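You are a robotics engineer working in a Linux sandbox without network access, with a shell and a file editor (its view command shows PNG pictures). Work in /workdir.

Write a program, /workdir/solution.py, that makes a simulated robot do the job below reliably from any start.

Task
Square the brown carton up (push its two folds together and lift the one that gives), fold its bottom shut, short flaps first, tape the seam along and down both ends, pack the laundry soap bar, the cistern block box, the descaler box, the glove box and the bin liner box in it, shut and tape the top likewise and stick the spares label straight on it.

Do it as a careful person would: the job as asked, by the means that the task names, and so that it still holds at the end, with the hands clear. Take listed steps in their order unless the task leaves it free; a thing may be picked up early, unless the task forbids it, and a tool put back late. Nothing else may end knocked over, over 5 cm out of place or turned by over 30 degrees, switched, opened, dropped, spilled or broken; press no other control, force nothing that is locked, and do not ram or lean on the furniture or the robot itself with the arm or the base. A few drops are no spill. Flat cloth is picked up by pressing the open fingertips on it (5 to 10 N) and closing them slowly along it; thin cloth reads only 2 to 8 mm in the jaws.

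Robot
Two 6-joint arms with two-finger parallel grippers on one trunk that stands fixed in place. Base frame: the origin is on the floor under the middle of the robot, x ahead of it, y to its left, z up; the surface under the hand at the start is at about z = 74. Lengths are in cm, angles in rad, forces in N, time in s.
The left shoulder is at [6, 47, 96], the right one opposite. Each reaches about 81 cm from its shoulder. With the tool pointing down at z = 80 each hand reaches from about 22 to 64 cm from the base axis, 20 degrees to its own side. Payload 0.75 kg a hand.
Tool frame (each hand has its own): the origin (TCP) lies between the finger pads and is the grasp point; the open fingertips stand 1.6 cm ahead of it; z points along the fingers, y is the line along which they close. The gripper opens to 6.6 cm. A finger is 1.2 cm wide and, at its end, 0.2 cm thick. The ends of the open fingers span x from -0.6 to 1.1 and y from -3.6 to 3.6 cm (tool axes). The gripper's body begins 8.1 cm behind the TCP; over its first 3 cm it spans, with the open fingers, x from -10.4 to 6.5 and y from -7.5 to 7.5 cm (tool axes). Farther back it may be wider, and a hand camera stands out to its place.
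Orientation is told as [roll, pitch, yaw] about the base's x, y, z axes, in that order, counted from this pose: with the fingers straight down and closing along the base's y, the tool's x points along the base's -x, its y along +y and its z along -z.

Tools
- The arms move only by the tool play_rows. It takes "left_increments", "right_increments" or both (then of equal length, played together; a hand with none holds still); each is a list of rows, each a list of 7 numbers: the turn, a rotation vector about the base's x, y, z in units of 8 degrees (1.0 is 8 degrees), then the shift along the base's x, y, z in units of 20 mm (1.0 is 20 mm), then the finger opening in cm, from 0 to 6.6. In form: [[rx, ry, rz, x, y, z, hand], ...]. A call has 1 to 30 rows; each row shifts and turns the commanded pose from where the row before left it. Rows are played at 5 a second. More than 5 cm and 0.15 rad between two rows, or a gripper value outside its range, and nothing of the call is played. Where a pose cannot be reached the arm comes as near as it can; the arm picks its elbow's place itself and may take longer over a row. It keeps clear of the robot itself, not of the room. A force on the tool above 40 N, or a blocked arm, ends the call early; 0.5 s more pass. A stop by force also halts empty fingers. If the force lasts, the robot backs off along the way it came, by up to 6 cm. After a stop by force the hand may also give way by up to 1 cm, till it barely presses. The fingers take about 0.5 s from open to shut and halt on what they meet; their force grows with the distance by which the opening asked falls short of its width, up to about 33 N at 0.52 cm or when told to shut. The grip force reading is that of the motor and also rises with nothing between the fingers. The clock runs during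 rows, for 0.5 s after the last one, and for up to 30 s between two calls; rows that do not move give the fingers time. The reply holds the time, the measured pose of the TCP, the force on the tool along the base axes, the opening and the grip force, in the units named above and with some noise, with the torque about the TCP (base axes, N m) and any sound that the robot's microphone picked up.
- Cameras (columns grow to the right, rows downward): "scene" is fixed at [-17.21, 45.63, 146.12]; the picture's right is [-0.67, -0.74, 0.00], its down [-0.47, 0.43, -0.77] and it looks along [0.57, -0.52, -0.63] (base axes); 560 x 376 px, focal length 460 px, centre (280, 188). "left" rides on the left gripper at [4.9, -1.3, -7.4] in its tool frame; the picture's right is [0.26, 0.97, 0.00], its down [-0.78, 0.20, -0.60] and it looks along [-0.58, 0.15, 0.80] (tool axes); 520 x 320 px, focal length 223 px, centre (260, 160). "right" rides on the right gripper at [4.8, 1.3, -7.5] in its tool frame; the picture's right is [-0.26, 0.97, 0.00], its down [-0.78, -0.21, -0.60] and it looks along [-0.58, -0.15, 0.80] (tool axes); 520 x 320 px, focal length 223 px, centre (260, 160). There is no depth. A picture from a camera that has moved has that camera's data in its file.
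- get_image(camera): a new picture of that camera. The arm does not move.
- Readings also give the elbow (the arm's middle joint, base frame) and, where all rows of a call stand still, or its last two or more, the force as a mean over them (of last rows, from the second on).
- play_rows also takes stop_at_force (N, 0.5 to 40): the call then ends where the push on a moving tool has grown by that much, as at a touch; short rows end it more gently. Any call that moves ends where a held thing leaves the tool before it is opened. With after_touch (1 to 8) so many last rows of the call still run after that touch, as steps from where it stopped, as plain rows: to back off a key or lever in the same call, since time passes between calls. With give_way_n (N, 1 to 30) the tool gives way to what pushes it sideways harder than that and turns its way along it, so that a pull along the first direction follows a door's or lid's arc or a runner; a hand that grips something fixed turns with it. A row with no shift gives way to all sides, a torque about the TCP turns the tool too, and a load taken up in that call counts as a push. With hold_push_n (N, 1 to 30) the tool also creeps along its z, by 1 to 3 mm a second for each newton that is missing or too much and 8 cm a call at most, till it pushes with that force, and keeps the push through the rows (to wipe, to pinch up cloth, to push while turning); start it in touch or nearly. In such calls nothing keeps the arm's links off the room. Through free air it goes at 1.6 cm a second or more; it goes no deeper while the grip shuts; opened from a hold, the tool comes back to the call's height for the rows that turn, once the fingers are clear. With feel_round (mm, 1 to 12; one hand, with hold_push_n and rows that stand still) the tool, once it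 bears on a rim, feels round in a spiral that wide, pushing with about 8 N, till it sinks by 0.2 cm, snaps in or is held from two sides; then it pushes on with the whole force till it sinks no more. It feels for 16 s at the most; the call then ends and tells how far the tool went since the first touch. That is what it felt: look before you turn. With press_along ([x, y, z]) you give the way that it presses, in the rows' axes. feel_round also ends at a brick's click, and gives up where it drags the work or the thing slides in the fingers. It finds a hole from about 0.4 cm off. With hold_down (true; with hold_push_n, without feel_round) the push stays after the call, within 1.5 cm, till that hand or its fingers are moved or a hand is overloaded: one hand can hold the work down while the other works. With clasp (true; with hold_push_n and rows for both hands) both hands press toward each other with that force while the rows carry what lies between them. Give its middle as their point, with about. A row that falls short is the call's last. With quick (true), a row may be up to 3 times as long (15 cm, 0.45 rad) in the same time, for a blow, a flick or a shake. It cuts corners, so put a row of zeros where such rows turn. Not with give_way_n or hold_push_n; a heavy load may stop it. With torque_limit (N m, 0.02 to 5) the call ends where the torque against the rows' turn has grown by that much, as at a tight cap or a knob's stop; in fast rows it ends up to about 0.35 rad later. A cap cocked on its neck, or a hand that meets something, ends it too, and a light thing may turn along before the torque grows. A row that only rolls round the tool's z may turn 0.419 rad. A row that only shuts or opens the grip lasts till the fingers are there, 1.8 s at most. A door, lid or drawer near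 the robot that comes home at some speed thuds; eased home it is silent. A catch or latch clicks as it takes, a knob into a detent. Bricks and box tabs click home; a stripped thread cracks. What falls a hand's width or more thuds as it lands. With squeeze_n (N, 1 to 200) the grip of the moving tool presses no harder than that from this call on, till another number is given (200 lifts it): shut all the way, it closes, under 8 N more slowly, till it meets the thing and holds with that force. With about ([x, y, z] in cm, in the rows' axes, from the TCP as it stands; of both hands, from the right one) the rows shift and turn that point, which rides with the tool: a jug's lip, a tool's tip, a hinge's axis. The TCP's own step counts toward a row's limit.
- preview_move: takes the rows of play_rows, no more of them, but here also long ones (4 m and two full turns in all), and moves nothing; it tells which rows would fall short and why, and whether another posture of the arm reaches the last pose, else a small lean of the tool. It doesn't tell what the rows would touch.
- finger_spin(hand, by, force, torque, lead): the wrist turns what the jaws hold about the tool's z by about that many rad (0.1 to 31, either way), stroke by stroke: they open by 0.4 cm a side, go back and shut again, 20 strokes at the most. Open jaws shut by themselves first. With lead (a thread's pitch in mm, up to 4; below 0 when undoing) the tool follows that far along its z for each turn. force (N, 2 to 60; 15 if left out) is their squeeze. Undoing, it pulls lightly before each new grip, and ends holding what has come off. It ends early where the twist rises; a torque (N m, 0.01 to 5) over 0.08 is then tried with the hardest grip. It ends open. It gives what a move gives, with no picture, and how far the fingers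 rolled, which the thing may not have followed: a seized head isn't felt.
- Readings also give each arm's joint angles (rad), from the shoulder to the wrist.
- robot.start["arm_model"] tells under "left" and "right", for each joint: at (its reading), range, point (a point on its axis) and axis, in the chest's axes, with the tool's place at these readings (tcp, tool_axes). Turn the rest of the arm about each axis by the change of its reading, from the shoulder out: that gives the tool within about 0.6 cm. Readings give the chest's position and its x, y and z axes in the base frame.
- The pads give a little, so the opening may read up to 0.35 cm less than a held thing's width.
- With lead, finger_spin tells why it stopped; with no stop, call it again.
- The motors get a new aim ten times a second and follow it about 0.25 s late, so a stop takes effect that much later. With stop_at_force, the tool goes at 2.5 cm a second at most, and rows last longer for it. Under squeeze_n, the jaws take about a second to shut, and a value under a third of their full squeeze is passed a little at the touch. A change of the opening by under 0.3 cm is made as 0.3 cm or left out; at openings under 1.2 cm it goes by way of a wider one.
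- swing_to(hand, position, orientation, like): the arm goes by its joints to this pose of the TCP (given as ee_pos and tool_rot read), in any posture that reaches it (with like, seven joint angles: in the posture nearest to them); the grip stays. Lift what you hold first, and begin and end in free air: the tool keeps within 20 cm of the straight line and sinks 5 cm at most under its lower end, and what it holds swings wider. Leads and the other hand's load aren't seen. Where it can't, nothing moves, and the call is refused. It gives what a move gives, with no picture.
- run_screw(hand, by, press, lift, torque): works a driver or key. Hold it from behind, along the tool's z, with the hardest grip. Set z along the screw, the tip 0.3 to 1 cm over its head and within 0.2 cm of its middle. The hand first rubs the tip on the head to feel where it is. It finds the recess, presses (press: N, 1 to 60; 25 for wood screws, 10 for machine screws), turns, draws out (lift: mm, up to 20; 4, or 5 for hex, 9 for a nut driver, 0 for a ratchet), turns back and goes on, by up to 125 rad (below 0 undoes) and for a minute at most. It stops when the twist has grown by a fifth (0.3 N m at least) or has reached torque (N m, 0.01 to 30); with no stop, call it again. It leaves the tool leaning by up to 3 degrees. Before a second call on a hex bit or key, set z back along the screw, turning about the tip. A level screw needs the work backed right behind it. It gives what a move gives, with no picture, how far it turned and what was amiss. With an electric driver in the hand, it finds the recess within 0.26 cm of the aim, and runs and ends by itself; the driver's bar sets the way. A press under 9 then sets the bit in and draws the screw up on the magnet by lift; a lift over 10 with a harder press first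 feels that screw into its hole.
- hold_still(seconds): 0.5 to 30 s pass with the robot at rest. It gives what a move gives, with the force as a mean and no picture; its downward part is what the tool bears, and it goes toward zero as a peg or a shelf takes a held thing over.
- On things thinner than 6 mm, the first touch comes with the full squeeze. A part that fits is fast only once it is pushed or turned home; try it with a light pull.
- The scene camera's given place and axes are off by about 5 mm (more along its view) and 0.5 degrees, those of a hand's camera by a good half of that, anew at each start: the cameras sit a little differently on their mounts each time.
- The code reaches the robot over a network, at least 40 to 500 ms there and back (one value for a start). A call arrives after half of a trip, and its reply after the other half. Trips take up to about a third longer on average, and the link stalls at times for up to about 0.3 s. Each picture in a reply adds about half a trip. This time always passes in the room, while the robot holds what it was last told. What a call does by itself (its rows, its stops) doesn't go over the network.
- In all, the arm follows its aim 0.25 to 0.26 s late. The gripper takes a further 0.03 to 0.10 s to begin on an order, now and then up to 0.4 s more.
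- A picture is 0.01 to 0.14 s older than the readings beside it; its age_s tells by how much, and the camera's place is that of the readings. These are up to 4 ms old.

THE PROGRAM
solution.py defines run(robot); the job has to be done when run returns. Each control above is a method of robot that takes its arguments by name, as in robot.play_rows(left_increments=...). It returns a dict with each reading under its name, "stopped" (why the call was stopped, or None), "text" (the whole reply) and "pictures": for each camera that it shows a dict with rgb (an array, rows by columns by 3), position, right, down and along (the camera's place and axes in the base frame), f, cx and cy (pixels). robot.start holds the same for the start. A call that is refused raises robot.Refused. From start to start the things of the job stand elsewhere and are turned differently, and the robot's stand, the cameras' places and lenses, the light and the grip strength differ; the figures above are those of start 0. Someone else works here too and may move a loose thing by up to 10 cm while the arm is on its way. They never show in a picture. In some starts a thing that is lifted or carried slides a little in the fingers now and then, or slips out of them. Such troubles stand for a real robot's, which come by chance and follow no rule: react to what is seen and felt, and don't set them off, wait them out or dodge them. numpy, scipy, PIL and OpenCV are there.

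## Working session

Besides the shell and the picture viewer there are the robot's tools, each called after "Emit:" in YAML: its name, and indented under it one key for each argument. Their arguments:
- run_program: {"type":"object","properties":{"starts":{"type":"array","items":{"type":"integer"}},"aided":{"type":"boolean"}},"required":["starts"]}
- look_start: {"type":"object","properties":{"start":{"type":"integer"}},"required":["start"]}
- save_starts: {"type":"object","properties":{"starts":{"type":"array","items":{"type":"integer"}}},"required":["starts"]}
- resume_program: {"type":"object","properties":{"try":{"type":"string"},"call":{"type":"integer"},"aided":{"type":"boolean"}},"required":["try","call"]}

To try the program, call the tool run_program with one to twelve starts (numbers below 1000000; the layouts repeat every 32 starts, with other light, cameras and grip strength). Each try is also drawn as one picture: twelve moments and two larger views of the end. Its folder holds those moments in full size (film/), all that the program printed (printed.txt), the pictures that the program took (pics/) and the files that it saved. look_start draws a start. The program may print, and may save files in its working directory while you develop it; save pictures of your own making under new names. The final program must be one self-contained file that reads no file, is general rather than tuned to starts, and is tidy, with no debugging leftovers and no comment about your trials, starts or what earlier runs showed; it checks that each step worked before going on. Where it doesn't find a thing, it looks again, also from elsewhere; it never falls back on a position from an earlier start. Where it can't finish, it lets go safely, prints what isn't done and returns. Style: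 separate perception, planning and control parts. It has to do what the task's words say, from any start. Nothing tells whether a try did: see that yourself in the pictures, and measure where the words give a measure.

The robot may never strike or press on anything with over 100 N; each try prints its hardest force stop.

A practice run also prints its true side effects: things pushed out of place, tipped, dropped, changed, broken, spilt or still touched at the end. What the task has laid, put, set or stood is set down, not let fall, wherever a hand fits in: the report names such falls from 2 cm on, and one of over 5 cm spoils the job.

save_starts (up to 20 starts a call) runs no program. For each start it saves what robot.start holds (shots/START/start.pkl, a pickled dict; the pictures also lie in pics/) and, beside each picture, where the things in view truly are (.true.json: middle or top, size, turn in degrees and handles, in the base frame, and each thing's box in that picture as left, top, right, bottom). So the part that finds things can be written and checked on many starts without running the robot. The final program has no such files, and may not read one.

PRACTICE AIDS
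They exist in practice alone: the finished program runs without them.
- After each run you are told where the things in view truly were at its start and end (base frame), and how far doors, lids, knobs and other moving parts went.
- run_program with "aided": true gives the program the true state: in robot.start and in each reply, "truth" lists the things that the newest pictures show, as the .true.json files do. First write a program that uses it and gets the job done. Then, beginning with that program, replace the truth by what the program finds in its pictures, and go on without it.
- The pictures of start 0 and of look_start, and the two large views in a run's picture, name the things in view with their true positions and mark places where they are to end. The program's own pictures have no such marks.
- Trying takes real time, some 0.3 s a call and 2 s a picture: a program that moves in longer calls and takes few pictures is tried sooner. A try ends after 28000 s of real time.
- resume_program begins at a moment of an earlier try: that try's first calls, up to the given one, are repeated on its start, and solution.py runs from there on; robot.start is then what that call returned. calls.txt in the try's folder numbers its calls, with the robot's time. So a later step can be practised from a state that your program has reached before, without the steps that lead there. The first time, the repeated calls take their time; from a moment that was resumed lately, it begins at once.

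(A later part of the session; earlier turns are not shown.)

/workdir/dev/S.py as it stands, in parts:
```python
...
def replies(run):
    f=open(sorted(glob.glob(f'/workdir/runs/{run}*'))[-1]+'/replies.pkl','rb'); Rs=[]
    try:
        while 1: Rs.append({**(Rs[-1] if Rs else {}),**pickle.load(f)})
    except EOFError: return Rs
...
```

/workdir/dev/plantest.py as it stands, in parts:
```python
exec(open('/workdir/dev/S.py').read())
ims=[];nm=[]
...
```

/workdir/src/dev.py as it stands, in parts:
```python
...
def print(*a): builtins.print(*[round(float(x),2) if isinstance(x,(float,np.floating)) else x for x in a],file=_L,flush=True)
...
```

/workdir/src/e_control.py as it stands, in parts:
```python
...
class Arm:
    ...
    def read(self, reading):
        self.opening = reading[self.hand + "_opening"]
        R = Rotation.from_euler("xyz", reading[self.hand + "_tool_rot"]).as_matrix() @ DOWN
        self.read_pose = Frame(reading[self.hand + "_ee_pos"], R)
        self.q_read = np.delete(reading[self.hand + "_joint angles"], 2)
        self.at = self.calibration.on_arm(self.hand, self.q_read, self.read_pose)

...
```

Emit:
run_program:
  starts: [0,1,2,3,5,7]
  aided: true

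```text
start 0: the program ran to its end; ended at 459 s after 168 calls; force stops 3, the hardest at 41 N; side effects: none; picture: runs/104_start0/film.png
truly, at the start (base frame, cm): brown carton middle [37.3, -2.0, 74.2], turned -77.0 degrees; laundry soap bar middle [43.0, 17.2, 75.7], turned 16.0 degrees; brown carton inside top [32.7, -3.0, 82.8], turned -77.0 degrees; cistern block box middle [50.9, 35.1, 75.5], turned -167.0 degrees; descaler box middle [34.7, 29.3, 75.8], turned 161.0 degrees; glove box middle [46.1, -34.0, 75.9], turned 0.0 degrees; bin liner box middle [59.2, -32.0, 76.0], turned 16.0 degrees; spares label middle [57.9, 20.6, 81.5], turned -105.0 degrees; brown carton back wall middle [41.1, -18.5, 75.2], turned to 178.0 degrees (shut 90.0, open 0.0); brown carton back bottom flap middle [31.7, -20.7, 75.2], turned to 0.0 degrees (shut 90.0, open 0.0); brown carton back top flap middle [50.5, -16.4, 75.2], turned to 0.0 degrees (shut 90.0, open 0.0); brown carton front bottom flap middle [27.9, -4.1, 74.2], turned to 0.0 degrees (shut 90.0, open 0.0); brown carton left wall middle [36.5, 1.5, 74.9], turned to 2.0 degrees (shut 90.0, open 0.0); brown carton left bottom flap middle [27.5, -0.6, 74.9], turned to 0.0 degrees (shut 90.0, open 0.0); brown carton front top flap middle [46.7, 0.2, 74.2], turned to 0.0 degrees (shut 90.0, open 0.0); brown carton left top flap middle [45.5, 3.5, 74.9], turned to 0.0 degrees (shut 90.0, open 0.0)
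truly, at the end (base frame, cm): brown carton middle [34.8, 5.6, 74.2], turned -81.0 degrees; laundry soap bar middle [43.0, 21.4, 75.7], turned 9.0 degrees; brown carton inside top [30.2, 4.9, 82.8], turned -81.0 degrees; cistern block box middle [50.9, 35.1, 75.5], turned -167.0 degrees; descaler box middle [34.7, 29.3, 75.8], turned 161.0 degrees; glove box middle [34.0, -39.8, 75.9], turned 14.0 degrees; bin liner box middle [59.2, -32.0, 76.0], turned 16.0 degrees; spares label middle [57.9, 20.6, 81.5], turned -105.0 degrees; brown carton left wall middle [34.3, 9.1, 74.9], turned to 2.0 degrees (shut 90.0, open 0.0); brown carton back wall middle [37.5, -11.2, 75.2], turned to 178.0 degrees (shut 90.0, open 0.0); brown carton left bottom flap middle [25.1, 7.6, 74.9], turned to 0.1 degrees (shut 90.0, open 0.0); brown carton left top flap middle [43.4, 10.5, 74.9], turned to 0.1 degrees (shut 90.0, open 0.0); brown carton back top flap middle [47.0, -9.7, 75.1], turned to 0.2 degrees (shut 90.0, open 0.0); brown carton front bottom flap middle [25.3, 4.1, 74.2], turned to 0.3 degrees (shut 90.0, open 0.0); brown carton front top flap middle [44.3, 7.1, 74.2], turned to 0.2 degrees (shut 90.0, open 0.0); brown carton back bottom flap middle [28.0, -12.7, 75.2], turned to -0.0 degrees (shut 90.0, open 0.0)
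truly, parts that move: brown carton back wall turns from 90 (shut) to 0 (open) degrees: 178 at the start, 178 to 178 on the way, 178 at the end; brown carton back bottom flap turns from 90 (shut) to 0 (open) degrees: 0 at the start, 0 to 0.1 on the way, -0 at the end; brown carton back top flap turns from 90 (shut) to 0 (open) degrees: 0 at the start, 0 to 0.2 on the way, 0.2 at the end; brown carton front bottom flap turns from 90 (shut) to 0 (open) degrees: 0 at the start, 0 to 0.3 on the way, 0.3 at the end; brown carton left wall turns from 90 (shut) to 0 (open) degrees: 2 at the start, 2 to 2 on the way, 2 at the end; brown carton left bottom flap turns from 90 (shut) to 0 (open) degrees: 0 at the start, 0 to 0.1 on the way, 0.1 at the end; brown carton front top flap turns from 90 (shut) to 0 (open) degrees: 0 at the start, 0 to 0.3 on the way, 0.2 at the end; brown carton left top flap turns from 90 (shut) to 0 (open) degrees: 0 at the start, 0 to 0.1 on the way, 0.1 at the end

start 1: the program ran to its end; ended at 1707 s after 612 calls; force stops 0; side effects: none; picture: runs/104_start1/film.png
truly, at the start (base frame, cm): brown carton middle [38.5, -7.5, 74.2], turned -90.0 degrees; laundry soap bar middle [30.0, 10.5, 75.7], turned -2.0 degrees; brown carton inside top [33.8, -7.5, 82.8], turned -90.0 degrees; cistern block box middle [28.0, 22.9, 75.5], turned -54.0 degrees; descaler box middle [39.0, 29.9, 75.8], turned -53.0 degrees; glove box middle [30.0, -42.8, 75.9], turned 1.0 degrees; bin liner box middle [45.0, -42.8, 76.0], turned -2.0 degrees; spares label middle [47.0, 18.0, 81.5], turned -90.0 degrees; brown carton back wall middle [38.5, -24.5, 75.2], turned to 178.0 degrees (shut 90.0, open 0.0); brown carton back bottom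 flap middle [28.9, -24.5, 75.2], turned to 0.0 degrees (shut 90.0, open 0.0); brown carton right wall middle [38.5, -28.0, 74.5], turned to 2.0 degrees (shut 90.0, open 0.0); brown carton right bottom flap middle [29.3, -28.0, 74.5], turned to -0.0 degrees (shut 90.0, open 0.0); brown carton back top flap middle [48.1, -24.5, 75.2], turned to 0.0 degrees (shut 90.0, open 0.0); brown carton right top flap middle [47.7, -28.0, 74.5], turned to -0.0 degrees (shut 90.0, open 0.0); label feeder middle [49.6, 18.0, 77.7], turned -90.0 degrees; brown carton front bottom flap middle [28.9, -7.5, 74.2], turned to 0.0 degrees (shut 90.0, open 0.0)
truly, at the end (base frame, cm): brown carton middle [41.6, 2.1, 79.5], turned -2.0 degrees; spares label middle [41.5, -2.0, 85.0], turned -90.0 degrees; red tape gun middle [42.5, -55.0, 76.9], turned 11.0 degrees; brown carton back wall middle [41.5, -15.3, 79.5], turned to 92.2 degrees (shut 90.0, open 0.0); brown carton back top flap middle [41.7, -11.0, 84.8], turned to 90.1 degrees (shut 90.0, open 0.0); label feeder middle [49.6, 18.0, 77.7], turned -90.0 degrees; brown carton left top flap middle [33.7, -6.1, 84.4], turned to 90.0 degrees (shut 90.0, open 0.0)
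truly, parts that move: brown carton back wall turns from 90 (shut) to 0 (open) degrees: 178 at the start, 45 to 178 on the way, 92.2 at the end; brown carton back bottom flap turns from 90 (shut) to 0 (open) degrees: 0 at the start, -2.4 to 90.3 on the way, 90.1 at the end; brown carton right wall turns from 90 (shut) to 0 (open) degrees: 2 at the start, 2 to 135 on the way, 87.8 at the end; brown carton right bottom flap turns from 90 (shut) to 0 (open) degrees: -0 at the start, -0.7 to 135.5 on the way, 89.8 at the end; brown carton back top flap turns from 90 (shut) to 0 (open) degrees: 0 at the start, -1.2 to 90.3 on the way, 90.1 at the end; brown carton right top flap turns from 90 (shut) to 0 (open) degrees: -0 at the start, -0 to 124.3 on the way, 90 at the end; brown carton front bottom flap turns from 90 (shut) to 0 (open) degrees: 0 at the start, -0.8 to 90.3 on the way, 90.1 at the end; brown carton left bottom flap turns from 90 (shut) to 0 (open) degrees: 0 at the start, 0 to 135.3 on the way, 89.7 at the end

start 2: the program ran to its end; ended at 859 s after 313 calls; force stops 0; side effects: none; picture: runs/104_start2/film.png
truly, at the start (base frame, cm): laundry soap bar middle [42.8, 18.4, 75.7], turned -98.0 degrees; brown carton inside top [38.8, -2.5, 82.8], turned -90.0 degrees; cistern block box middle [33.8, 40.9, 75.5], turned -90.0 degrees; descaler box middle [32.4, 23.9, 75.8], turned 7.0 degrees; glove box middle [35.0, -37.8, 75.9], turned 1.0 degrees; bin liner box middle [57.2, -37.2, 76.0], turned 26.0 degrees; spares label middle [52.0, 23.0, 81.5], turned -90.0 degrees; brown carton left bottom flap middle [34.3, 1.0, 74.9], turned to 0.0 degrees (shut 90.0, open 0.0); brown carton left wall middle [43.5, 1.0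, 74.9], turned to 2.0 degrees (shut 90.0, open 0.0); brown carton front bottom flap middle [33.9, -2.5, 74.2], turned to 0.0 degrees (shut 90.0, open 0.0); label feeder middle [54.6, 23.0, 77.7], turned -90.0 degrees; brown carton left top flap middle [52.7, 1.0, 74.9], turned to 0.0 degrees (shut 90.0, open 0.0); brown carton back bottom flap middle [33.9, -19.5, 75.2], turned to 0.0 degrees (shut 90.0, open 0.0); brown carton right bottom flap middle [34.3, -23.0, 74.5], turned to -0.0 degrees (shut 90.0, open 0.0); brown carton front top flap middle [53.1, -2.5, 74.2], turned to 0.0 degrees (shut 90.0, open 0.0); brown carton back wall middle [43.5, -19.5, 75.2], turned to 178.0 degrees (shut 90.0, open 0.0)
truly, at the end (base frame, cm): brown carton middle [33.1, 1.8, 79.5], turned -3.0 degrees; laundry soap bar middle [43.1, 34.0, 75.7], turned -139.0 degrees; cistern block box middle [33.8, 40.9, 75.5], turned -90.0 degrees; descaler box middle [32.4, 23.9, 75.8], turned 7.0 degrees; glove box middle [35.0, -37.8, 75.9], turned 1.0 degrees; bin liner box middle [56.8, -62.4, 76.0], turned 13.0 degrees; spares label middle [52.0, 23.0, 81.5], turned -90.0 degrees; label feeder middle [54.6, 23.0, 77.7], turned -90.0 degrees; red tape gun middle [46.5, -50.1, 76.9], turned 16.0 degrees; brown carton back top flap middle [32.5, -15.6, 89.1], turned to -0.8 degrees (shut 90.0, open 0.0); brown carton front top flap middle [33.1, 1.7, 89.1], turned to 1.1 degrees (shut 90.0, open 0.0); brown carton back wall middle [32.5, -15.5, 79.5], turned to 91.1 degrees (shut 90.0, open 0.0); brown carton left top flap middle [20.6, -6.3, 88.7], turned to -0.0 degrees (shut 90.0, open 0.0); brown carton right top flap middle [44.9, -7.5, 88.7], turned to 0.0 degrees (shut 90.0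, open 0.0)
truly, parts that move: brown carton left bottom flap turns from 90 (shut) to 0 (open) degrees: 0 at the start, 0 to 136.7 on the way, 90 at the end; brown carton left wall turns from 90 (shut) to 0 (open) degrees: 2 at the start, 2 to 135 on the way, 88.9 at the end; brown carton front bottom flap turns from 90 (shut) to 0 (open) degrees: 0 at the start, -0.4 to 90.3 on the way, 90.2 at the end; brown carton left top flap turns from 90 (shut) to 0 (open) degrees: 0 at the start, 0 to 0 on the way, -0 at the end; brown carton back bottom flap turns from 90 (shut) to 0 (open) degrees: 0 at the start, -2.5 to 90.3 on the way, 90.2 at the end; brown carton right bottom flap turns from 90 (shut) to 0 (open) degrees: -0 at the start, -0 to 136.6 on the way, 89.9 at the end; brown carton front top flap turns from 90 (shut) to 0 (open) degrees: 0 at the start, 0 to 3.6 on the way, 1.1 at the end; brown carton back wall turns from 90 (shut) to 0 (open) degrees: 178 at the start, 45 to 178 on the way, 91.1 at the end

start 3: the program ran to its end; ended at 294 s after 99 calls; force stops 0; side effects: sp carton back is still touched; sp carton back bottom is still touched; picture: runs/104_start3/film.png
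truly, at the start (base frame, cm): brown carton middle [45.5, -3.1, 74.2], turned -87.0 degrees; laundry soap bar middle [38.6, 15.0, 75.7], turned -14.0 degrees; brown carton inside top [40.8, -3.3, 82.8], turned -87.0 degrees; cistern block box middle [38.2, 25.9, 75.5], turned -20.0 degrees; descaler box middle [39.4, 38.0, 75.8], turned 43.0 degrees; glove box middle [35.7, -36.7, 75.9], turned -23.0 degrees; bin liner box middle [59.1, -38.9, 76.0], turned -164.0 degrees; spares label middle [49.8, 27.4, 81.5], turned -84.0 degrees; brown carton left bottom flap middle [36.1, 0.0, 74.9], turned to 0.0 degrees (shut 90.0, open 0.0); brown carton left wall middle [45.3, 0.4, 74.9], turned to 2.0 degrees (shut 90.0, open 0.0); brown carton front bottom flap middle [35.9, -3.6, 74.2], turned to 0.0 degrees (shut 90.0, open 0.0); brown carton back bottom flap middle [36.7, -20.5, 75.2], turned to 0.0 degrees (shut 90.0, open 0.0); label feeder middle [52.4, 27.7, 77.7], turned -84.0 degrees; brown carton back wall middle [46.3, -20.0, 75.2], turned to 178.0 degrees (shut 90.0, open 0.0); brown carton left top flap middle [54.5, 0.9, 74.9], turned to 0.0 degrees (shut 90.0, open 0.0); brown carton right wall middle [46.5, -23.6, 74.5], turned to 2.0 degrees (shut 90.0, open 0.0)
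truly, at the end (base frame, cm): brown carton middle [45.5, -12.3, 74.6], turned -73.0 degrees; laundry soap bar middle [30.8, 16.3, 75.7], turned 37.0 degrees; cistern block box middle [38.2, 25.9, 75.5], turned -20.0 degrees; descaler box middle [39.4, 38.0, 75.8], turned 43.0 degrees; glove box middle [32.9, -43.0, 75.9], turned -67.0 degrees; bin liner box middle [59.8, -42.3, 76.0], turned -168.0 degrees; spares label middle [49.8, 27.4, 81.5], turned -84.0 degrees; brown carton back wall middle [50.6, -28.5, 75.0], turned to 178.0 degrees (shut 90.0, open 0.0); brown carton back bottom flap middle [41.4, -31.4, 75.0], turned to -0.1 degrees (shut 90.0, open 0.0); brown carton back top flap middle [59.8, -25.6, 75.1], turned to -1.0 degrees (shut 90.0, open 0.0); brown carton left top flap middle [53.3, -6.2, 75.5], turned to -0.9 degrees (shut 90.0, open 0.0); brown carton left wall middle [44.4, -8.9, 75.4], turned to 2.0 degrees (shut 90.0, open 0.0); brown carton front bottom flap middle [36.3, -15.1, 74.6], turned to 0.5 degrees (shut 90.0, open 0.0); brown carton left bottom flap middle [35.6, -11.7, 75.5], turned to -0.8 degrees (shut 90.0, open 0.0); red tape gun middle [49.0, -53.0, 76.9], turned -9.0 degrees; label feeder middle [52.4, 27.7, 77.7], turned -84.0 degrees
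truly, parts that move: brown carton left bottom flap turns from 90 (shut) to 0 (open) degrees: 0 at the start, -0.8 to 0.2 on the way, -0.8 at the end; brown carton left wall turns from 90 (shut) to 0 (open) degrees: 2 at the start, 2 to 2 on the way, 2 at the end; brown carton front bottom flap turns from 90 (shut) to 0 (open) degrees: 0 at the start, -0.2 to 0.5 on the way, 0.5 at the end; brown carton back bottom flap turns from 90 (shut) to 0 (open) degrees: 0 at the start, -9.6 to 0 on the way, -0.1 at the end; brown carton back wall turns from 90 (shut) to 0 (open) degrees: 178 at the start, 178 to 178 on the way, 178 at the end; brown carton left top flap turns from 90 (shut) to 0 (open) degrees: 0 at the start, -5 to 0 on the way, -0.9 at the end; brown carton right wall turns from 90 (shut) to 0 (open) degrees: 2 at the start, 2 to 2 on the way, 2 at the end; brown carton front top flap turns from 90 (shut) to 0 (open) degrees: 0 at the start, 0 to 1.1 on the way, 1 at the end

start 5: the program ran to its end; ended at 822 s after 293 calls; force stops 0; side effects: none; picture: runs/104_start5/film.png
truly, at the start (base frame, cm): brown carton middle [39.0, 8.6, 74.2], turned -94.0 degrees; laundry soap bar middle [37.9, 29.2, 75.7], turned -54.0 degrees; brown carton inside top [34.3, 8.9, 82.8], turned -94.0 degrees; cistern block box middle [34.4, 43.8, 75.5], turned 100.0 degrees; descaler box middle [51.8, 50.2, 75.8], turned -159.0 degrees; glove box middle [36.4, -30.1, 75.9], turned -22.0 degrees; bin liner box middle [50.3, -24.5, 76.0], turned 33.0 degrees; spares label middle [54.0, 34.2, 81.5], turned -86.0 degrees; brown carton back wall middle [37.9, -8.4, 75.2], turned to 178.0 degrees (shut 90.0, open 0.0); brown carton back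 bottom flap middle [28.3, -7.7, 75.2], turned to 0.0 degrees (shut 90.0, open 0.0); brown carton back top flap middle [47.5, -9.0, 75.2], turned to 0.0 degrees (shut 90.0, open 0.0); brown carton front bottom flap middle [29.4, 9.2, 74.2], turned to 0.0 degrees (shut 90.0, open 0.0); brown carton left wall middle [39.2, 12.1, 74.9], turned to 2.0 degrees (shut 90.0, open 0.0); brown carton left bottom flap middle [30.0, 12.7, 74.9], turned to 0.0 degrees (shut 90.0, open 0.0); brown carton front top flap middle [48.6, 7.9, 74.2], turned to 0.0 degrees (shut 90.0, open 0.0); label feeder middle [56.6, 34.4, 77.7], turned -86.0 degrees
truly, at the end (base frame, cm): brown carton middle [34.8, 2.0, 79.5], turned -3.0 degrees; laundry soap bar middle [30.4, 29.7, 75.7], turned -95.0 degrees; brown carton inside top [34.3, -6.7, 74.8], turned -3.0 degrees; cistern block box middle [34.4, 43.8, 75.5], turned 100.0 degrees; descaler box middle [51.8, 50.2, 75.8], turned -159.0 degrees; glove box middle [36.4, -30.1, 75.9], turned -22.0 degrees; bin liner box middle [50.3, -24.5, 76.0], turned 33.0 degrees; spares label middle [54.0, 34.2, 81.5], turned -86.0 degrees; label feeder middle [56.6, 34.4, 77.7], turned -86.0 degrees; brown carton front top flap middle [34.8, 1.9, 89.1], turned to 1.0 degrees (shut 90.0, open 0.0); brown carton back top flap middle [34.1, -15.4, 89.1], turned to -0.2 degrees (shut 90.0, open 0.0); red tape gun middle [50.1, -44.4, 76.9], turned 23.0 degrees; brown carton back wall middle [34.1, -15.4, 79.5], turned to 90.9 degrees (shut 90.0, open 0.0); brown carton front bottom flap middle [34.6, -2.3, 74.2], turned to 90.1 degrees (shut 90.0, open 0.0); brown carton left top flap middle [22.3, -6.0, 88.7], turned to 0.2 degrees (shut 90.0, open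 0.0); brown carton left wall middle [22.3, -6.0, 79.5], turned to 89.1 degrees (shut 90.0, open 0.0)
truly, parts that move: brown carton back wall turns from 90 (shut) to 0 (open) degrees: 178 at the start, 45 to 178 on the way, 90.9 at the end; brown carton back bottom flap turns from 90 (shut) to 0 (open) degrees: 0 at the start, -2.3 to 90.3 on the way, 90.2 at the end; brown carton back top flap turns from 90 (shut) to 0 (open) degrees: 0 at the start, -2.2 to 2.2 on the way, -0.2 at the end; brown carton front bottom flap turns from 90 (shut) to 0 (open) degrees: 0 at the start, -0.6 to 90.3 on the way, 90.1 at the end; brown carton left wall turns from 90 (shut) to 0 (open) degrees: 2 at the start, 2 to 135 on the way, 89.1 at the end; brown carton left bottom flap turns from 90 (shut) to 0 (open) degrees: 0 at the start, 0 to 134.2 on the way, 89.9 at the end; brown carton front top flap turns from 90 (shut) to 0 (open) degrees: 0 at the start, 0 to 2.8 on the way, 1 at the end; brown carton left top flap turns from 90 (shut) to 0 (open) degrees: 0 at the start, 0 to 0.2 on the way, 0.2 at the end

start 7: the program ran to its end; ended at 397 s after 133 calls; force stops 0; side effects: none; picture: runs/104_start7/film.png
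truly, at the start (base frame, cm): laundry soap bar middle [32.5, 15.1, 75.7], turned -89.0 degrees; brown carton inside top [31.7, -3.4, 82.8], turned -102.0 degrees; cistern block box middle [32.5, 24.4, 75.5], turned 5.0 degrees; descaler box middle [27.0, 34.9, 75.8], turned 3.0 degrees; glove box middle [30.3, -37.6, 75.9], turned 15.0 degrees; bin liner box middle [52.4, -35.3, 76.0], turned -13.0 degrees; spares label middle [47.4, 21.3, 81.5], turned -114.0 degrees; brown carton back wall middle [32.8, -21.0, 75.2], turned to 178.0 degrees (shut 90.0, open 0.0); brown carton left bottom flap middle [28.1, 0.9, 74.9], turned to 0.0 degrees (shut 90.0, open 0.0); brown carton back bottom flap middle [23.3, -19.0, 75.2], turned to 0.0 degrees (shut 90.0, open 0.0); label feeder middle [49.7, 20.3, 77.7], turned -114.0 degrees; brown carton left wall middle [37.1, -1.0, 74.9], turned to 2.0 degrees (shut 90.0, open 0.0); brown carton back top flap middle [42.2, -23.1, 75.2], turned to 0.0 degrees (shut 90.0, open 0.0); brown carton front bottom flap middle [26.9, -2.4, 74.2], turned to 0.0 degrees (shut 90.0, open 0.0); brown carton front top flap middle [45.8, -6.5, 74.2], turned to 0.0 degrees (shut 90.0, open 0.0); brown carton left top flap middle [46.1, -3.0, 74.9], turned to 0.0 degrees (shut 90.0, open 0.0)
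truly, at the end (base frame, cm): laundry soap bar middle [39.8, 34.3, 75.7], turned 9.0 degrees; brown carton inside top [29.6, -6.1, 82.8], turned -95.0 degrees; cistern block box middle [32.5, 24.4, 75.5], turned 5.0 degrees; descaler box middle [27.0, 34.9, 75.8], turned 3.0 degrees; glove box middle [26.0, -47.8, 75.9], turned 87.0 degrees; bin liner box middle [52.4, -35.3, 76.0], turned -13.0 degrees; spares label middle [47.4, 21.3, 81.5], turned -114.0 degrees; brown carton back bottom flap middle [23.2, -22.6, 75.1], turned to 0.1 degrees (shut 90.0, open 0.0); brown carton front bottom flap middle [24.7, -5.7, 74.2], turned to 0.7 degrees (shut 90.0, open 0.0); brown carton back wall middle [32.8, -23.4, 75.2], turned to 178.0 degrees (shut 90.0, open 0.0); brown carton left bottom flap middle [25.4, -2.2, 74.9], turned to -0.9 degrees (shut 90.0, open 0.0); brown carton left wall middle [34.6, -3.0, 74.9], turned to 2.0 degrees (shut 90.0, open 0.0); brown carton back top flap middle [42.4, -24.3, 75.1], turned to 0.3 degrees (shut 90.0, open 0.0); brown carton front top flap middle [43.9, -7.4, 74.2], turned to 0.4 degrees (shut 90.0, open 0.0); brown carton left top flap middle [43.8, -3.8, 74.9], turned to -0.1 degrees (shut 90.0, open 0.0); label feeder middle [49.7, 20.3, 77.7], turned -114.0 degrees
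truly, parts that move: brown carton back wall turns from 90 (shut) to 0 (open) degrees: 178 at the start, 178 to 178 on the way, 178 at the end; brown carton left bottom flap turns from 90 (shut) to 0 (open) degrees: 0 at the start, -0.9 to 0 on the way, -0.9 at the end; brown carton back bottom flap turns from 90 (shut) to 0 (open) degrees: 0 at the start, 0 to 0.1 on the way, 0.1 at the end; brown carton left wall turns from 90 (shut) to 0 (open) degrees: 2 at the start, 2 to 2 on the way, 2 at the end; brown carton back top flap turns from 90 (shut) to 0 (open) degrees: 0 at the start, 0 to 0.3 on the way, 0.3 at the end; brown carton front bottom flap turns from 90 (shut) to 0 (open) degrees: 0 at the start, 0 to 0.7 on the way, 0.7 at the end; brown carton front top flap turns from 90 (shut) to 0 (open) degrees: 0 at the start, 0 to 0.5 on the way, 0.4 at the end; brown carton left top flap turns from 90 (shut) to 0 (open) degrees: 0 at the start, -0.5 to 0 on the way, -0.1 at the end
```

```bash
cd /workdir; dev/s 104
```

```text
== 104_start0 168 458.7
0/S0 none 52 label 21
100/S1 ! 106 ['stopped in row 5 (right hand): the held thing left the tool']
 Trying again: a move ended early (stopped in row 5 (right hand): the held thing left the tool).
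 ! 134 ['stopped in row 6 (left hand): passed its limit at 41 N']
 Trying again: a move ended early (stopped in row 6 (left hand): passed its limit at 41 N).
 ! 151 ['stopped in row 6 (left hand): passed its limit at 41 N']
 Trying again: a move ended early (stopped in row 6 (left hand): passed its limit at 41 N).
 157 square_up
 ! 168 ['stopped in row 6 (left hand): passed its limit at 40 N']
 EXC Setback('a move ended early (stopped in row 6 (left hand): passed its limit at 40 N)') [('square_up', 1820), ('prise', 1834), ('follow', 1533)]
== 104_start1 612 1706.8
116/S3 g 191 tape gu e(-0.6 0.0 0) -> e(-0.8 0.0 0)
313/S6 f 328 cistern (27.2 22.7 -53) e(-0.8 -0.2 1)
 g 330 cistern e(-0.8 -0.2 1) -> e(-0.8 -0.0 0)
 g 332 cistern e(-0.8 -0.0 0) -> e(-1.0 0.1 1)
338/S7 g 355 descale e(-0.7 -0.2 -0) -> e(-0.8 -0.0 0)
 g 357 descale e(-0.8 -0.0 0) -> e(-1.0 0.2 1)
365/S8 g 384 glove b e(-0.6 -0.0 1) -> e(-0.8 -0.0 1)
390/S9 g 409 bin lin e(-0.6 0.1 0) -> e(-0.8 0.2 1)
418/S10 h 543 (([0.7, 0. , 0.1]), 0)
562/S12 g 572 label e(-0.6 -0.1 1) -> e(-0.8 -0.2 -2)
 g 574 label e(-0.8 -0.2 -2) -> e(-1.6 -0.3 -1)
 h 583 (([-1.3,  0. ,  0.5]), 0)
593/S13 593 STEP 13
 c 605 5 (40.9 -6.4 -2) sh3 [ 90  90  95 104] e[-0.6  0.2 -0. ] y-2.0 B bt90 ft90 lt90 rt90 lw88
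 EXC Failure('the label does not lie straight on the carton') [('inspect', 2060)]
== 104_start2 313 859.3
52/S1 g 54 laundry e(0.8 0.1 -0) -> e(0.7 0.1 1)
 g 63 laundry e(0.9 0.0 0) -> e(0.7 0.2 1)
 g 65 bin lin e(1.2 0.2 -0) -> e(1.1 0.2 0)
 g 67 bin lin e(1.1 0.2 0) -> e(1.1 0.2 0)
 g 74 bin lin e(1.2 0.4 1) -> e(1.3 0.3 1)
 f 80 flat ca (44.6 -11.3 -89) e(1.1 -0.3 1)
114/S3 f 185 tape gu (44.8 -51.2 2) e(1.0 0.2 0)
 g 187 tape gu e(1.0 0.2 0) -> e(0.9 0.2 -0)
 g 189 tape gu e(0.9 0.2 -0) -> e(0.9 0.2 0)
 g 196 tape gu e(0.9 -0.1 -0) -> e(1.2 0.2 0)
 g 198 tape gu e(1.2 0.2 0) -> e(1.2 0.2 0)
298/S5 f 313 laundry (22.6 -36.7 90) e(-20.5 -70.7 -131)
 313 park laundry
 EXC Failure('the left arm finds no way to where it has to go') [('pack', 1776), ('park', 1754), ('pick', 1741), ('approach', 1723), ('travel', 1589)]
== 104_start3 99 293.9
52/S1 . 96 miss -0.00 32.54
 . 97 apart 35.64
 EXC Failure('the carton does not open') [('square_up', 1820), ('prise', 1845)]
== 104_start5 293 821.4
107/S3 c 157 3 (33.0 -5.6 3) sh4 [90 90  5 80] e[-1.6 -0.1 -0.2] y-178.0 fb90 lb90 rb90 lw89
 g 180 tape gu e(-0.7 -0.1 -0) -> e(-0.8 -0.0 -0)
 g 182 tape gu e(-0.8 -0.0 -0) -> e(-0.9 -0.0 -0)
 h 226 (([0.6, 0. , 0.4]), -4)
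278/S5 f 293 laundry (19.5 -31.3 -88) e(-10.9 -61.0 7)
 293 park laundry
 EXC Failure('the left arm finds no way to where it has to go') [('pack', 1776), ('park', 1754), ('pick', 1741), ('approach', 1723), ('travel', 1589)]
== 104_start7 133 396.7
52/S1 c 96 3 (27.5 -21.0 86) sh11 [ 0  0 18  1] e[-6.  -6.   8.2] y-102.0
96/S2 Trying again: the carton's flap is not between the fingers.
 Trying again: the carton's flap is not between the fingers.
 Trying again: the carton's flap is not between the fingers.
 129 stand_up
 129 carry
 EXC Setback("the carton's flap is not between the fingers") [('stand_up', 1863), ('carry', 1856), ('pinch', 1851)]
```

```bash
cd /workdir; for s in 0 1 2 3 5 7; do echo "== $s"; awk '/STEP 2/{exit} 1' runs/104_start$s/log.txt | grep -v '^   [gf] \|Trying' | cut -c1-170 | tr '\n' '|' | sed 's/  */ /g'; echo; done; dev/r 104_start3 80 97; echo; dev/r 104_start7 76 86
```

```text
== 0
0 STEP 0| none 52 label 21| lea(81.9 -13.1 8) fla(39.3 -10.8 -77)e(0.1 -0.5 0) tap(42.1 -54.4 13)e(-0.0 -0.4 -0) lab(58.1 20.3 -15)e(0.2 -0.3 -0)|100 STEP 1|100 square_up|100 park glove b| ! 106 ['stopped in row 5 (right hand): the held thing left the tool; the commanded pose is now the measured one']|112 square_up|112 park glove b| ! 134 ['stopped in row 6 (left hand): the force on the tool passed its limit at 41 N (the readings are from after the stop); the commanded pose is now the measured one'|140 square_up| ! 151 ['stopped in row 6 (left hand): the force on the tool passed its limit at 41 N (the readings are from after the stop); the commanded pose is now the measured one'|157 square_up| ! 168 ['stopped in row 6 (left hand): the force on the tool passed its limit at 40 N (the readings are from after the stop); the commanded pose is now the measured one'|EXC Setback('a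 move ended early (stopped in row 6 (left hand): the force on the tool passed its limit at 40 N (the readings are from after the stop); the commanded pose i|
== 1
0 STEP 0| lea(74.5 -16.3 0) fla(37.9 -16.0 -89)e(-0.6 -0.0 1) tap(38.3 -56.4 2)e(-0.5 0.1 -0) lab(46.4 17.9 1)e(-0.6 -0.1 1)|52 STEP 1|52 square_up|52 park laundry|63 park bin lin| . 85 miss 0.18 40.68| . 87 miss -0.10 40.66| . 88 apart 38.79| c 98 3 (37.9 -19.3 90) sh-7 [0 0 2 1] e[-0.5 -0.3 0.1] y-90.0 lw85|
== 2
0 STEP 0| lea(80.8 -11.1 1) fla(44.5 -11.0 -89)e(1.0 -0.0 1) tap(45.0 -51.2 2)e(1.1 0.2 0) lab(52.8 23.1 -1)e(0.8 0.1 -1)|52 STEP 1|52 square_up|52 park laundry|63 park bin lin| . 85 miss -0.01 41.05| . 86 apart 38.86| c 96 3 (40.1 -14.8 91) sh-3 [0 0 2 6] e[ 0.8 -0.1 0.1] y-89.0 lw89|
== 3
0 STEP 0| lea(73.1 -8.8 8) fla(45.6 -11.7 -87)e(-0.3 -0.1 0) tap(46.5 -54.5 -9)e(-0.2 -0.2 -0) lab(49.3 27.3 6)e(-0.5 -0.1 -0)|52 STEP 1|52 square_up|52 park laundry| . 74 miss 0.16 40.80| . 76 miss -0.08 40.75| . 77 apart 40.87| . 80 miss -0.63 32.41| . 82 miss -0.25 32.17| . 84 miss -0.06 33.17| . 85 apart 35.61| . 88 miss 0.13 32.32| . 89 apart 35.42| . 92 miss 0.11 32.50| . 93 apart 35.48| . 96 miss -0.00 32.54| . 97 apart 35.64|EXC Failure('the carton does not open') [('run', 2203), ('attempt', 2067), ('g', 2153), ('square_up', 1820), ('prise', 1845)]|
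== 5
0 STEP 0| lea(78.7 -7.1 -11) fla(37.7 0.1 -94)e(-0.7 -0.1 0) tap(45.3 -45.2 -2)e(-0.7 -0.0 -0) lab(53.6 34.2 4)e(-0.4 0.0 -0)|52 STEP 1|52 square_up|52 park laundry| . 74 miss -0.02 40.66| . 75 apart 38.53| c 89 5 (40.5 -3.5 90) sh-2 [ 0 0 -1 8] e[-0.8 -0.2 0.1] y-90.0 lw88|
== 7
0 STEP 0| lea(73.1 -10.2 1) fla(34.7 -13.0 -102)e(0.0 -0.3 0) tap(38.0 -56.8 18)e(-0.1 -0.2 -1) lab(47.7 21.1 -24)e(0.3 -0.2 -0)|52 STEP 1|52 square_up|52 park laundry|63 park glove b| . 85 miss -0.06 40.96| . 86 apart 36.56| c 96 3 (27.5 -21.0 86) sh11 [ 0 0 18 1] e[-6. -6. 8.2] y-102.0 |
80 play_ 236.2 l[41.1  1.4 77. ] F[-3  4  0] o6.57 r[ 45.9 -25.3  78.7] F[1 0 2] o6.6 
81 play_ 238.4 l[44.5  6.2 76.7] F[ 8 -9 -1] o6.53 r[ 47.5 -31.2  78.2] F[ 7  2 -4] o6.6 
82 play_ 240.5 l[41.5  1.2 77.5] F[-5  6  3] o6.57 r[ 45.6 -25.4  78.2] F[-7 -3  2] o6.6 
83 play_ 242.7 l[44.5  6.2 76.8] F[  8 -10  -1] o6.53 r[ 47.6 -31.   77.9] F[ 7  5 -2] o6.57 
84 play_ 244.8 l[41.5  1.6 77.2] F[-4  7  1] o6.6 r[ 46.  -25.9  78. ] F[-3 -3  4] o6.6 
85 play_ 249.2 l[43.4  3.5 77.8] F[ 0 -1  2] o6.57 r[ 46.4 -26.   88. ] F[ 0  0 -5] o6.6 
86 play_ 253.5 l[41.7  1.3 77.7] F[-6  8  5] o6.57 r[ 45.5 -25.3  78.3] F[ 0 -1  8] o6.57 
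87 play_ 255.7 l[44.4  6.3 76.7] F[ 8 -9 -2] o6.53 r[ 47.6 -30.7  78. ] F[ 8  4 -1] o6.57 
88 play_ 257.8 l[41.3  1.4 77.3] F[-4  5  4] o6.57 r[ 45.8 -25.4  78. ] F[-3 -2  2] o6.6 
89 play_ 262.0 l[43.4  3.4 77.8] F[ 1 -1  3] o6.57 r[ 46.5 -26.   87.8] F[-1  0 -4] o6.6 
90 play_ 266.2 l[41.5  1.4 77.5] F[-6  6  1] o6.57 r[ 45.4 -25.3  78. ] F[2 1 6] o6.6 
91 play_ 268.4 l[44.6  6.4 76.7] F[10 -8  0] o6.53 r[ 47.5 -30.7  78. ] F[ 7  3 -2] o6.57 
92 play_ 270.5 l[41.2  1.4 77.2] F[-4  4  1] o6.57 r[ 45.5 -25.6  78. ] F[-7 -2  2] o6.6 
93 play_ 274.9 l[43.4  3.4 78. ] F[ 0 -1  2] o6.57 r[ 46.4 -26.1  88. ] F[ 0  1 -4] o6.6 
94 play_ 279.1 l[41.5  1.4 77.5] F[-6  7  2] o6.57 r[ 45.5 -25.3  78.2] F[2 0 3] o6.6 
95 play_ 281.2 l[44.4  6.4 76.7] F[ 9 -9 -1] o6.53 r[ 47.4 -30.7  78. ] F[ 7  3 -2] o6.57 
96 play_ 283.4 l[41.3  1.4 77.2] F[-3  4  0] o6.57 r[ 45.8 -25.5  78. ] F[-7 -4  4] o6.6 
97 play_ 287.5 l[43.4  3.5 77.8] F[-1  0  2] o6.57 r[ 46.3 -26.   88. ] F[ 0  0 -6] o6.6 

76 play_ 221.6 l[ 29.7  45.3 104.2] F[6 0 2] o6.58 r[ 37.  -17.8  88.8] F[-6 -4  0] o6.58 
78 play_ 224.8 l[ 29.7  45.3 104.2] F[6 0 1] o6.58 r[ 29.6 -12.5  88.6] F[ 5  8 -1] o6.58 
81 play_ 229.4 l[ 29.7  45.3 104.2] F[ 6 -1  1] o6.58 r[ 31.  -32.   87.1] F[ 6  2 -2] o6.58 
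82 play_ 235.4 l[38.8  6.2 85.8] F[-4  6  2] o6.58 r[ 31.  -32.   87.1] F[ 7  2 -2] o6.58 
83 play_ 238.4 l[38.7  6.3 77.9] F[ 1 -1  3] o6.58 r[ 31.1 -32.4  79.4] F[ 1 -1  4] o6.58 
84 play_ 240.1 l[38.8  6.3 77.1] F[-6  8 15] o6.6 r[ 31.5 -31.9  76.8] F[-14 -12  33] o6.6 
85 play_ 242.4 l[39.   5.4 77. ] F[-6 29 13] o6.6 r[ 31.5 -30.6  78. ] F[ -1 -17   8] o6.6 
86 play_ 246.6 l[37.7  2.7 78.8] F[-1  1  3] o6.58 r[ 31.6 -28.   88.5] F[ 0  0 -5] o6.58 
```

```bash
cd /workdir; dev/r 104_start0 132 134; dev/r 104_start1 83 88; dev/r 104_start2 83 86;  dev/r 104_start3 72 79; dev/r 104_start5 72 75; export OMP_NUM_THREADS=1; python3 - <<'E'
exec(open('/workdir/dev/S.py').read())
for s,n in ((0,133),(1,85),(2,85),(3,76),(5,74),(7,85)):
    r=replies(f'104_start{s}')[n]; print(s,np.delete(r['left_joint angles'],2),np.delete(r['right_joint angles'],2))
R=replies('104_start3')
for n in range(76,80): print(n,[(t['name'][13:],t['centre'],t.get('tilt')) for t in R[n]['truth'] if t['name'] in('brown carton','brown carton back wall')])
R=replies('104_start0')
for n in range(103,116): print(n,R[n]['right_ee_pos'],R[n]['right_opening'],[(t['centre'],t.get('tilt'),t['yaw']) for t in R[n]['truth'] if t['name'] in('glove box',)])
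E
```

```text
132 play_ 370.9 l[34.8  8.1 77.5] F[ 1 -2  4] o6.59 r[ 44.5 -29.6  79.8] F[1 0 3] o6.59 
133 play_ 372.5 l[34.8  8.2 76.5] F[-7 10 20] o6.59 r[ 44.3 -29.1  77. ] F[-9 -4 14] o6.55 
134 play_ 374.1 l[35.   8.  76.5] F[ 2 -4  1] o6.59 r[ 44.2 -28.8  77.8] F[ 1  0 -1] o6.59 
83 play_ 229.5 l[38.   2.6 78.2] F[ 0 -1  3] o6.57 r[ 38.4 -36.   79.2] F[2 0 4] o6.57 
84 play_ 231.2 l[38.   2.8 76.9] F[-4  6  9] o6.6 r[ 38.1 -35.4  76.5] F[-12  -6  22] o6.57 
85 play_ 233.5 l[38.3  1.3 77. ] F[-4 22  4] o6.6 r[ 38.2 -34.4  77.4] F[ -3 -15   2] o6.6 
86 play_ 235.6 l[38.1  2.2 77. ] F[ 6 -9  0] o6.51 r[ 38.1 -35.9  77.5] F[ 6  1 -6] o6.57 
87 play_ 237.7 l[38.2  1.3 77. ] F[-7 26  8] o6.6 r[ 38.2 -34.4  77.7] F[ -1 -18   3] o6.6 
88 play_ 241.8 l[38.2  0.6 77.9] F[0 6 4] o6.6 r[ 38.5 -32.5  88. ] F[ 1 -6 -4] o6.6 
83 play_ 230.6 l[43.3  8.1 77.6] F[1 0 4] o6.58 r[ 43.5 -30.8  79. ] F[1 1 3] o6.58 
84 play_ 232.2 l[43.3  8.2 76.7] F[-12  13  20] o6.6 r[ 43.5 -30.2  76.5] F[-13  -6  17] o6.58 
85 play_ 234.4 l[43.9  6.9 76.7] F[-5 24 11] o6.61 r[ 43.4 -29.4  77.5] F[ -5 -18   2] o6.61 
86 play_ 238.5 l[43.8  5.4 78.1] F[-1  7  5] o6.6 r[ 43.8 -28.   87.6] F[ 2 -6 -5] o6.6 
72 play_ 214.5 l[44.5  6.7 78. ] F[0 0 3] o6.57 r[ 47.8 -31.4  79.9] F[1 0 3] o6.6 
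73 play_ 216.3 l[44.5  6.7 76.7] F[-1  2  7] o6.57 r[ 47.5 -30.8  76.9] F[-4 -3  9] o6.6 
74 play_ 218.7 l[45.   5.5 76.8] F[ 3 14 11] o6.6 r[ 47.2 -29.8  77.8] F[ -1 -16   1] o6.6 
75 play_ 220.8 l[44.6  6.3 76.8] F[ 7 -9 -1] o6.53 r[ 47.5 -31.6  77.9] F[ 9  2 -5] o6.6 
76 play_ 223.2 l[44.9  5.4 76.8] F[-7 23 13] o6.6 r[ 47.1 -29.9  78. ] F[ -5 -18   0] o6.6 
77 play_ 227.4 l[45.4  5.9 77.4] F[ 0 13  8] o6.6 r[ 47.5 -28.8  88.6] F[  0 -10  -3] o6.6 
78 play_ 231.8 l[42.1  1.6 78. ] F[-7 10  8] o6.6 r[ 46.2 -25.4  80.2] F[-2 -2 26] o6.5 
79 play_ 234.1 l[44.5  6.3 76.7] F[ 8 -8 -1] o6.53 r[ 48.  -29.7  80. ] F[ 7  8 12] o6.44 
72 play_ 201.2 l[39.1 19.2 77.3] F[-2  2  4] o6.59 r[ 37.5 -19.6  79.5] F[2 2 4] o6.59 
73 play_ 202.9 l[39.3 19.1 76.5] F[-12   9  17] o6.59 r[ 37.5 -19.   76.8] F[-10 -10  18] o6.59 
74 play_ 205.1 l[39.5 17.7 76.5] F[-1 18  8] o6.59 r[ 37.1 -17.7  77.9] F[ -5 -18   9] o6.59 
75 play_ 209.2 l[38.8 17.1 77.1] F[1 6 2] o6.59 r[ 37.4 -15.8  88. ] F[ 0 -5 -5] o6.59 
0 [0.87 0.61 1.78 0.34 0.49 0.78] [ 0.26  0.57  1.85  0.57  0.77 -0.35]
1 [0.95 0.73 1.53 0.06 0.45 0.88] [ 0.2   0.36  2.22  0.63  0.54 -0.28]
2 [0.78 0.74 1.52 0.18 0.52 0.7 ] [ 0.29  0.54  1.85  0.45  0.8  -0.16]
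3 [0.74 0.84 1.31 0.33 0.75 0.57] [ 0.24  0.57  1.8   0.54  0.76 -0.22]
5 [0.61 0.56 1.89 0.51 0.54 0.17] [0.64 0.47 2.   0.56 0.47 0.24]
7 [0.84 0.68 1.62 0.37 0.5  0.45] [ 0.38  0.24  2.47  0.96  0.37 -0.27]
76 [('', [45.5, -3.6, 74.2], 0), ('back wall', [46.5, -20.5, 75.2], None)]
77 [('', [46.2, -4.0, 77.3], 15), ('back wall', [47.1, -20.1, 82.6], None)]
78 [('', [46.0, -6.9, 75.0], 4), ('back wall', [48.6, -23.6, 76.7], None)]
79 [('', [47.4, -11.0, 75.3], 8), ('back wall', [50.2, -27.7, 76.3], None)]
103 [46.0, -34.15, 77.35] 6.59 [([46.1, -34.0, 75.9], 0, 0.0)]
104 [46.0, -34.15, 77.35] 6.59 [([46.1, -34.0, 75.9], 0, 0.0)]
105 [45.94, -34.13, 77.27] 4.9 [([46.1, -34.0, 75.9], 0, 0.0)]
106 [46.06, -34.0, 84.17] 2.63 [([45.8, -34.1, 75.9], 0, -4.0)]
107 [46.06, -34.0, 84.17] 0.0 [([45.8, -34.1, 75.9], 0, -4.0)]
108 [46.06, -34.0, 84.17] 0.0 [([45.8, -34.1, 75.9], 0, -4.0)]
109 [46.06, -34.0, 84.17] 0.0 [([45.8, -34.1, 75.9], 0, -4.0)]
110 [46.33, -33.95, 84.53] 2.02 [([45.8, -34.1, 75.9], 0, -4.0)]
111 [46.46, -33.75, 92.58] 2.02 [([45.8, -34.1, 75.9], 0, -4.0)]
112 [30.49, -45.06, 104.86] 6.59 [([45.8, -34.1, 75.9], 0, -4.0)]
113 [46.08, -34.04, 85.42] 6.59 [([45.8, -34.1, 75.9], 0, -4.0)]
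114 [46.08, -34.04, 85.42] 6.59 [([45.8, -34.1, 75.9], 0, -4.0)]
115 [45.73, -34.09, 77.42] 6.59 [([45.8, -34.1, 75.9], 0, -4.0)]
```

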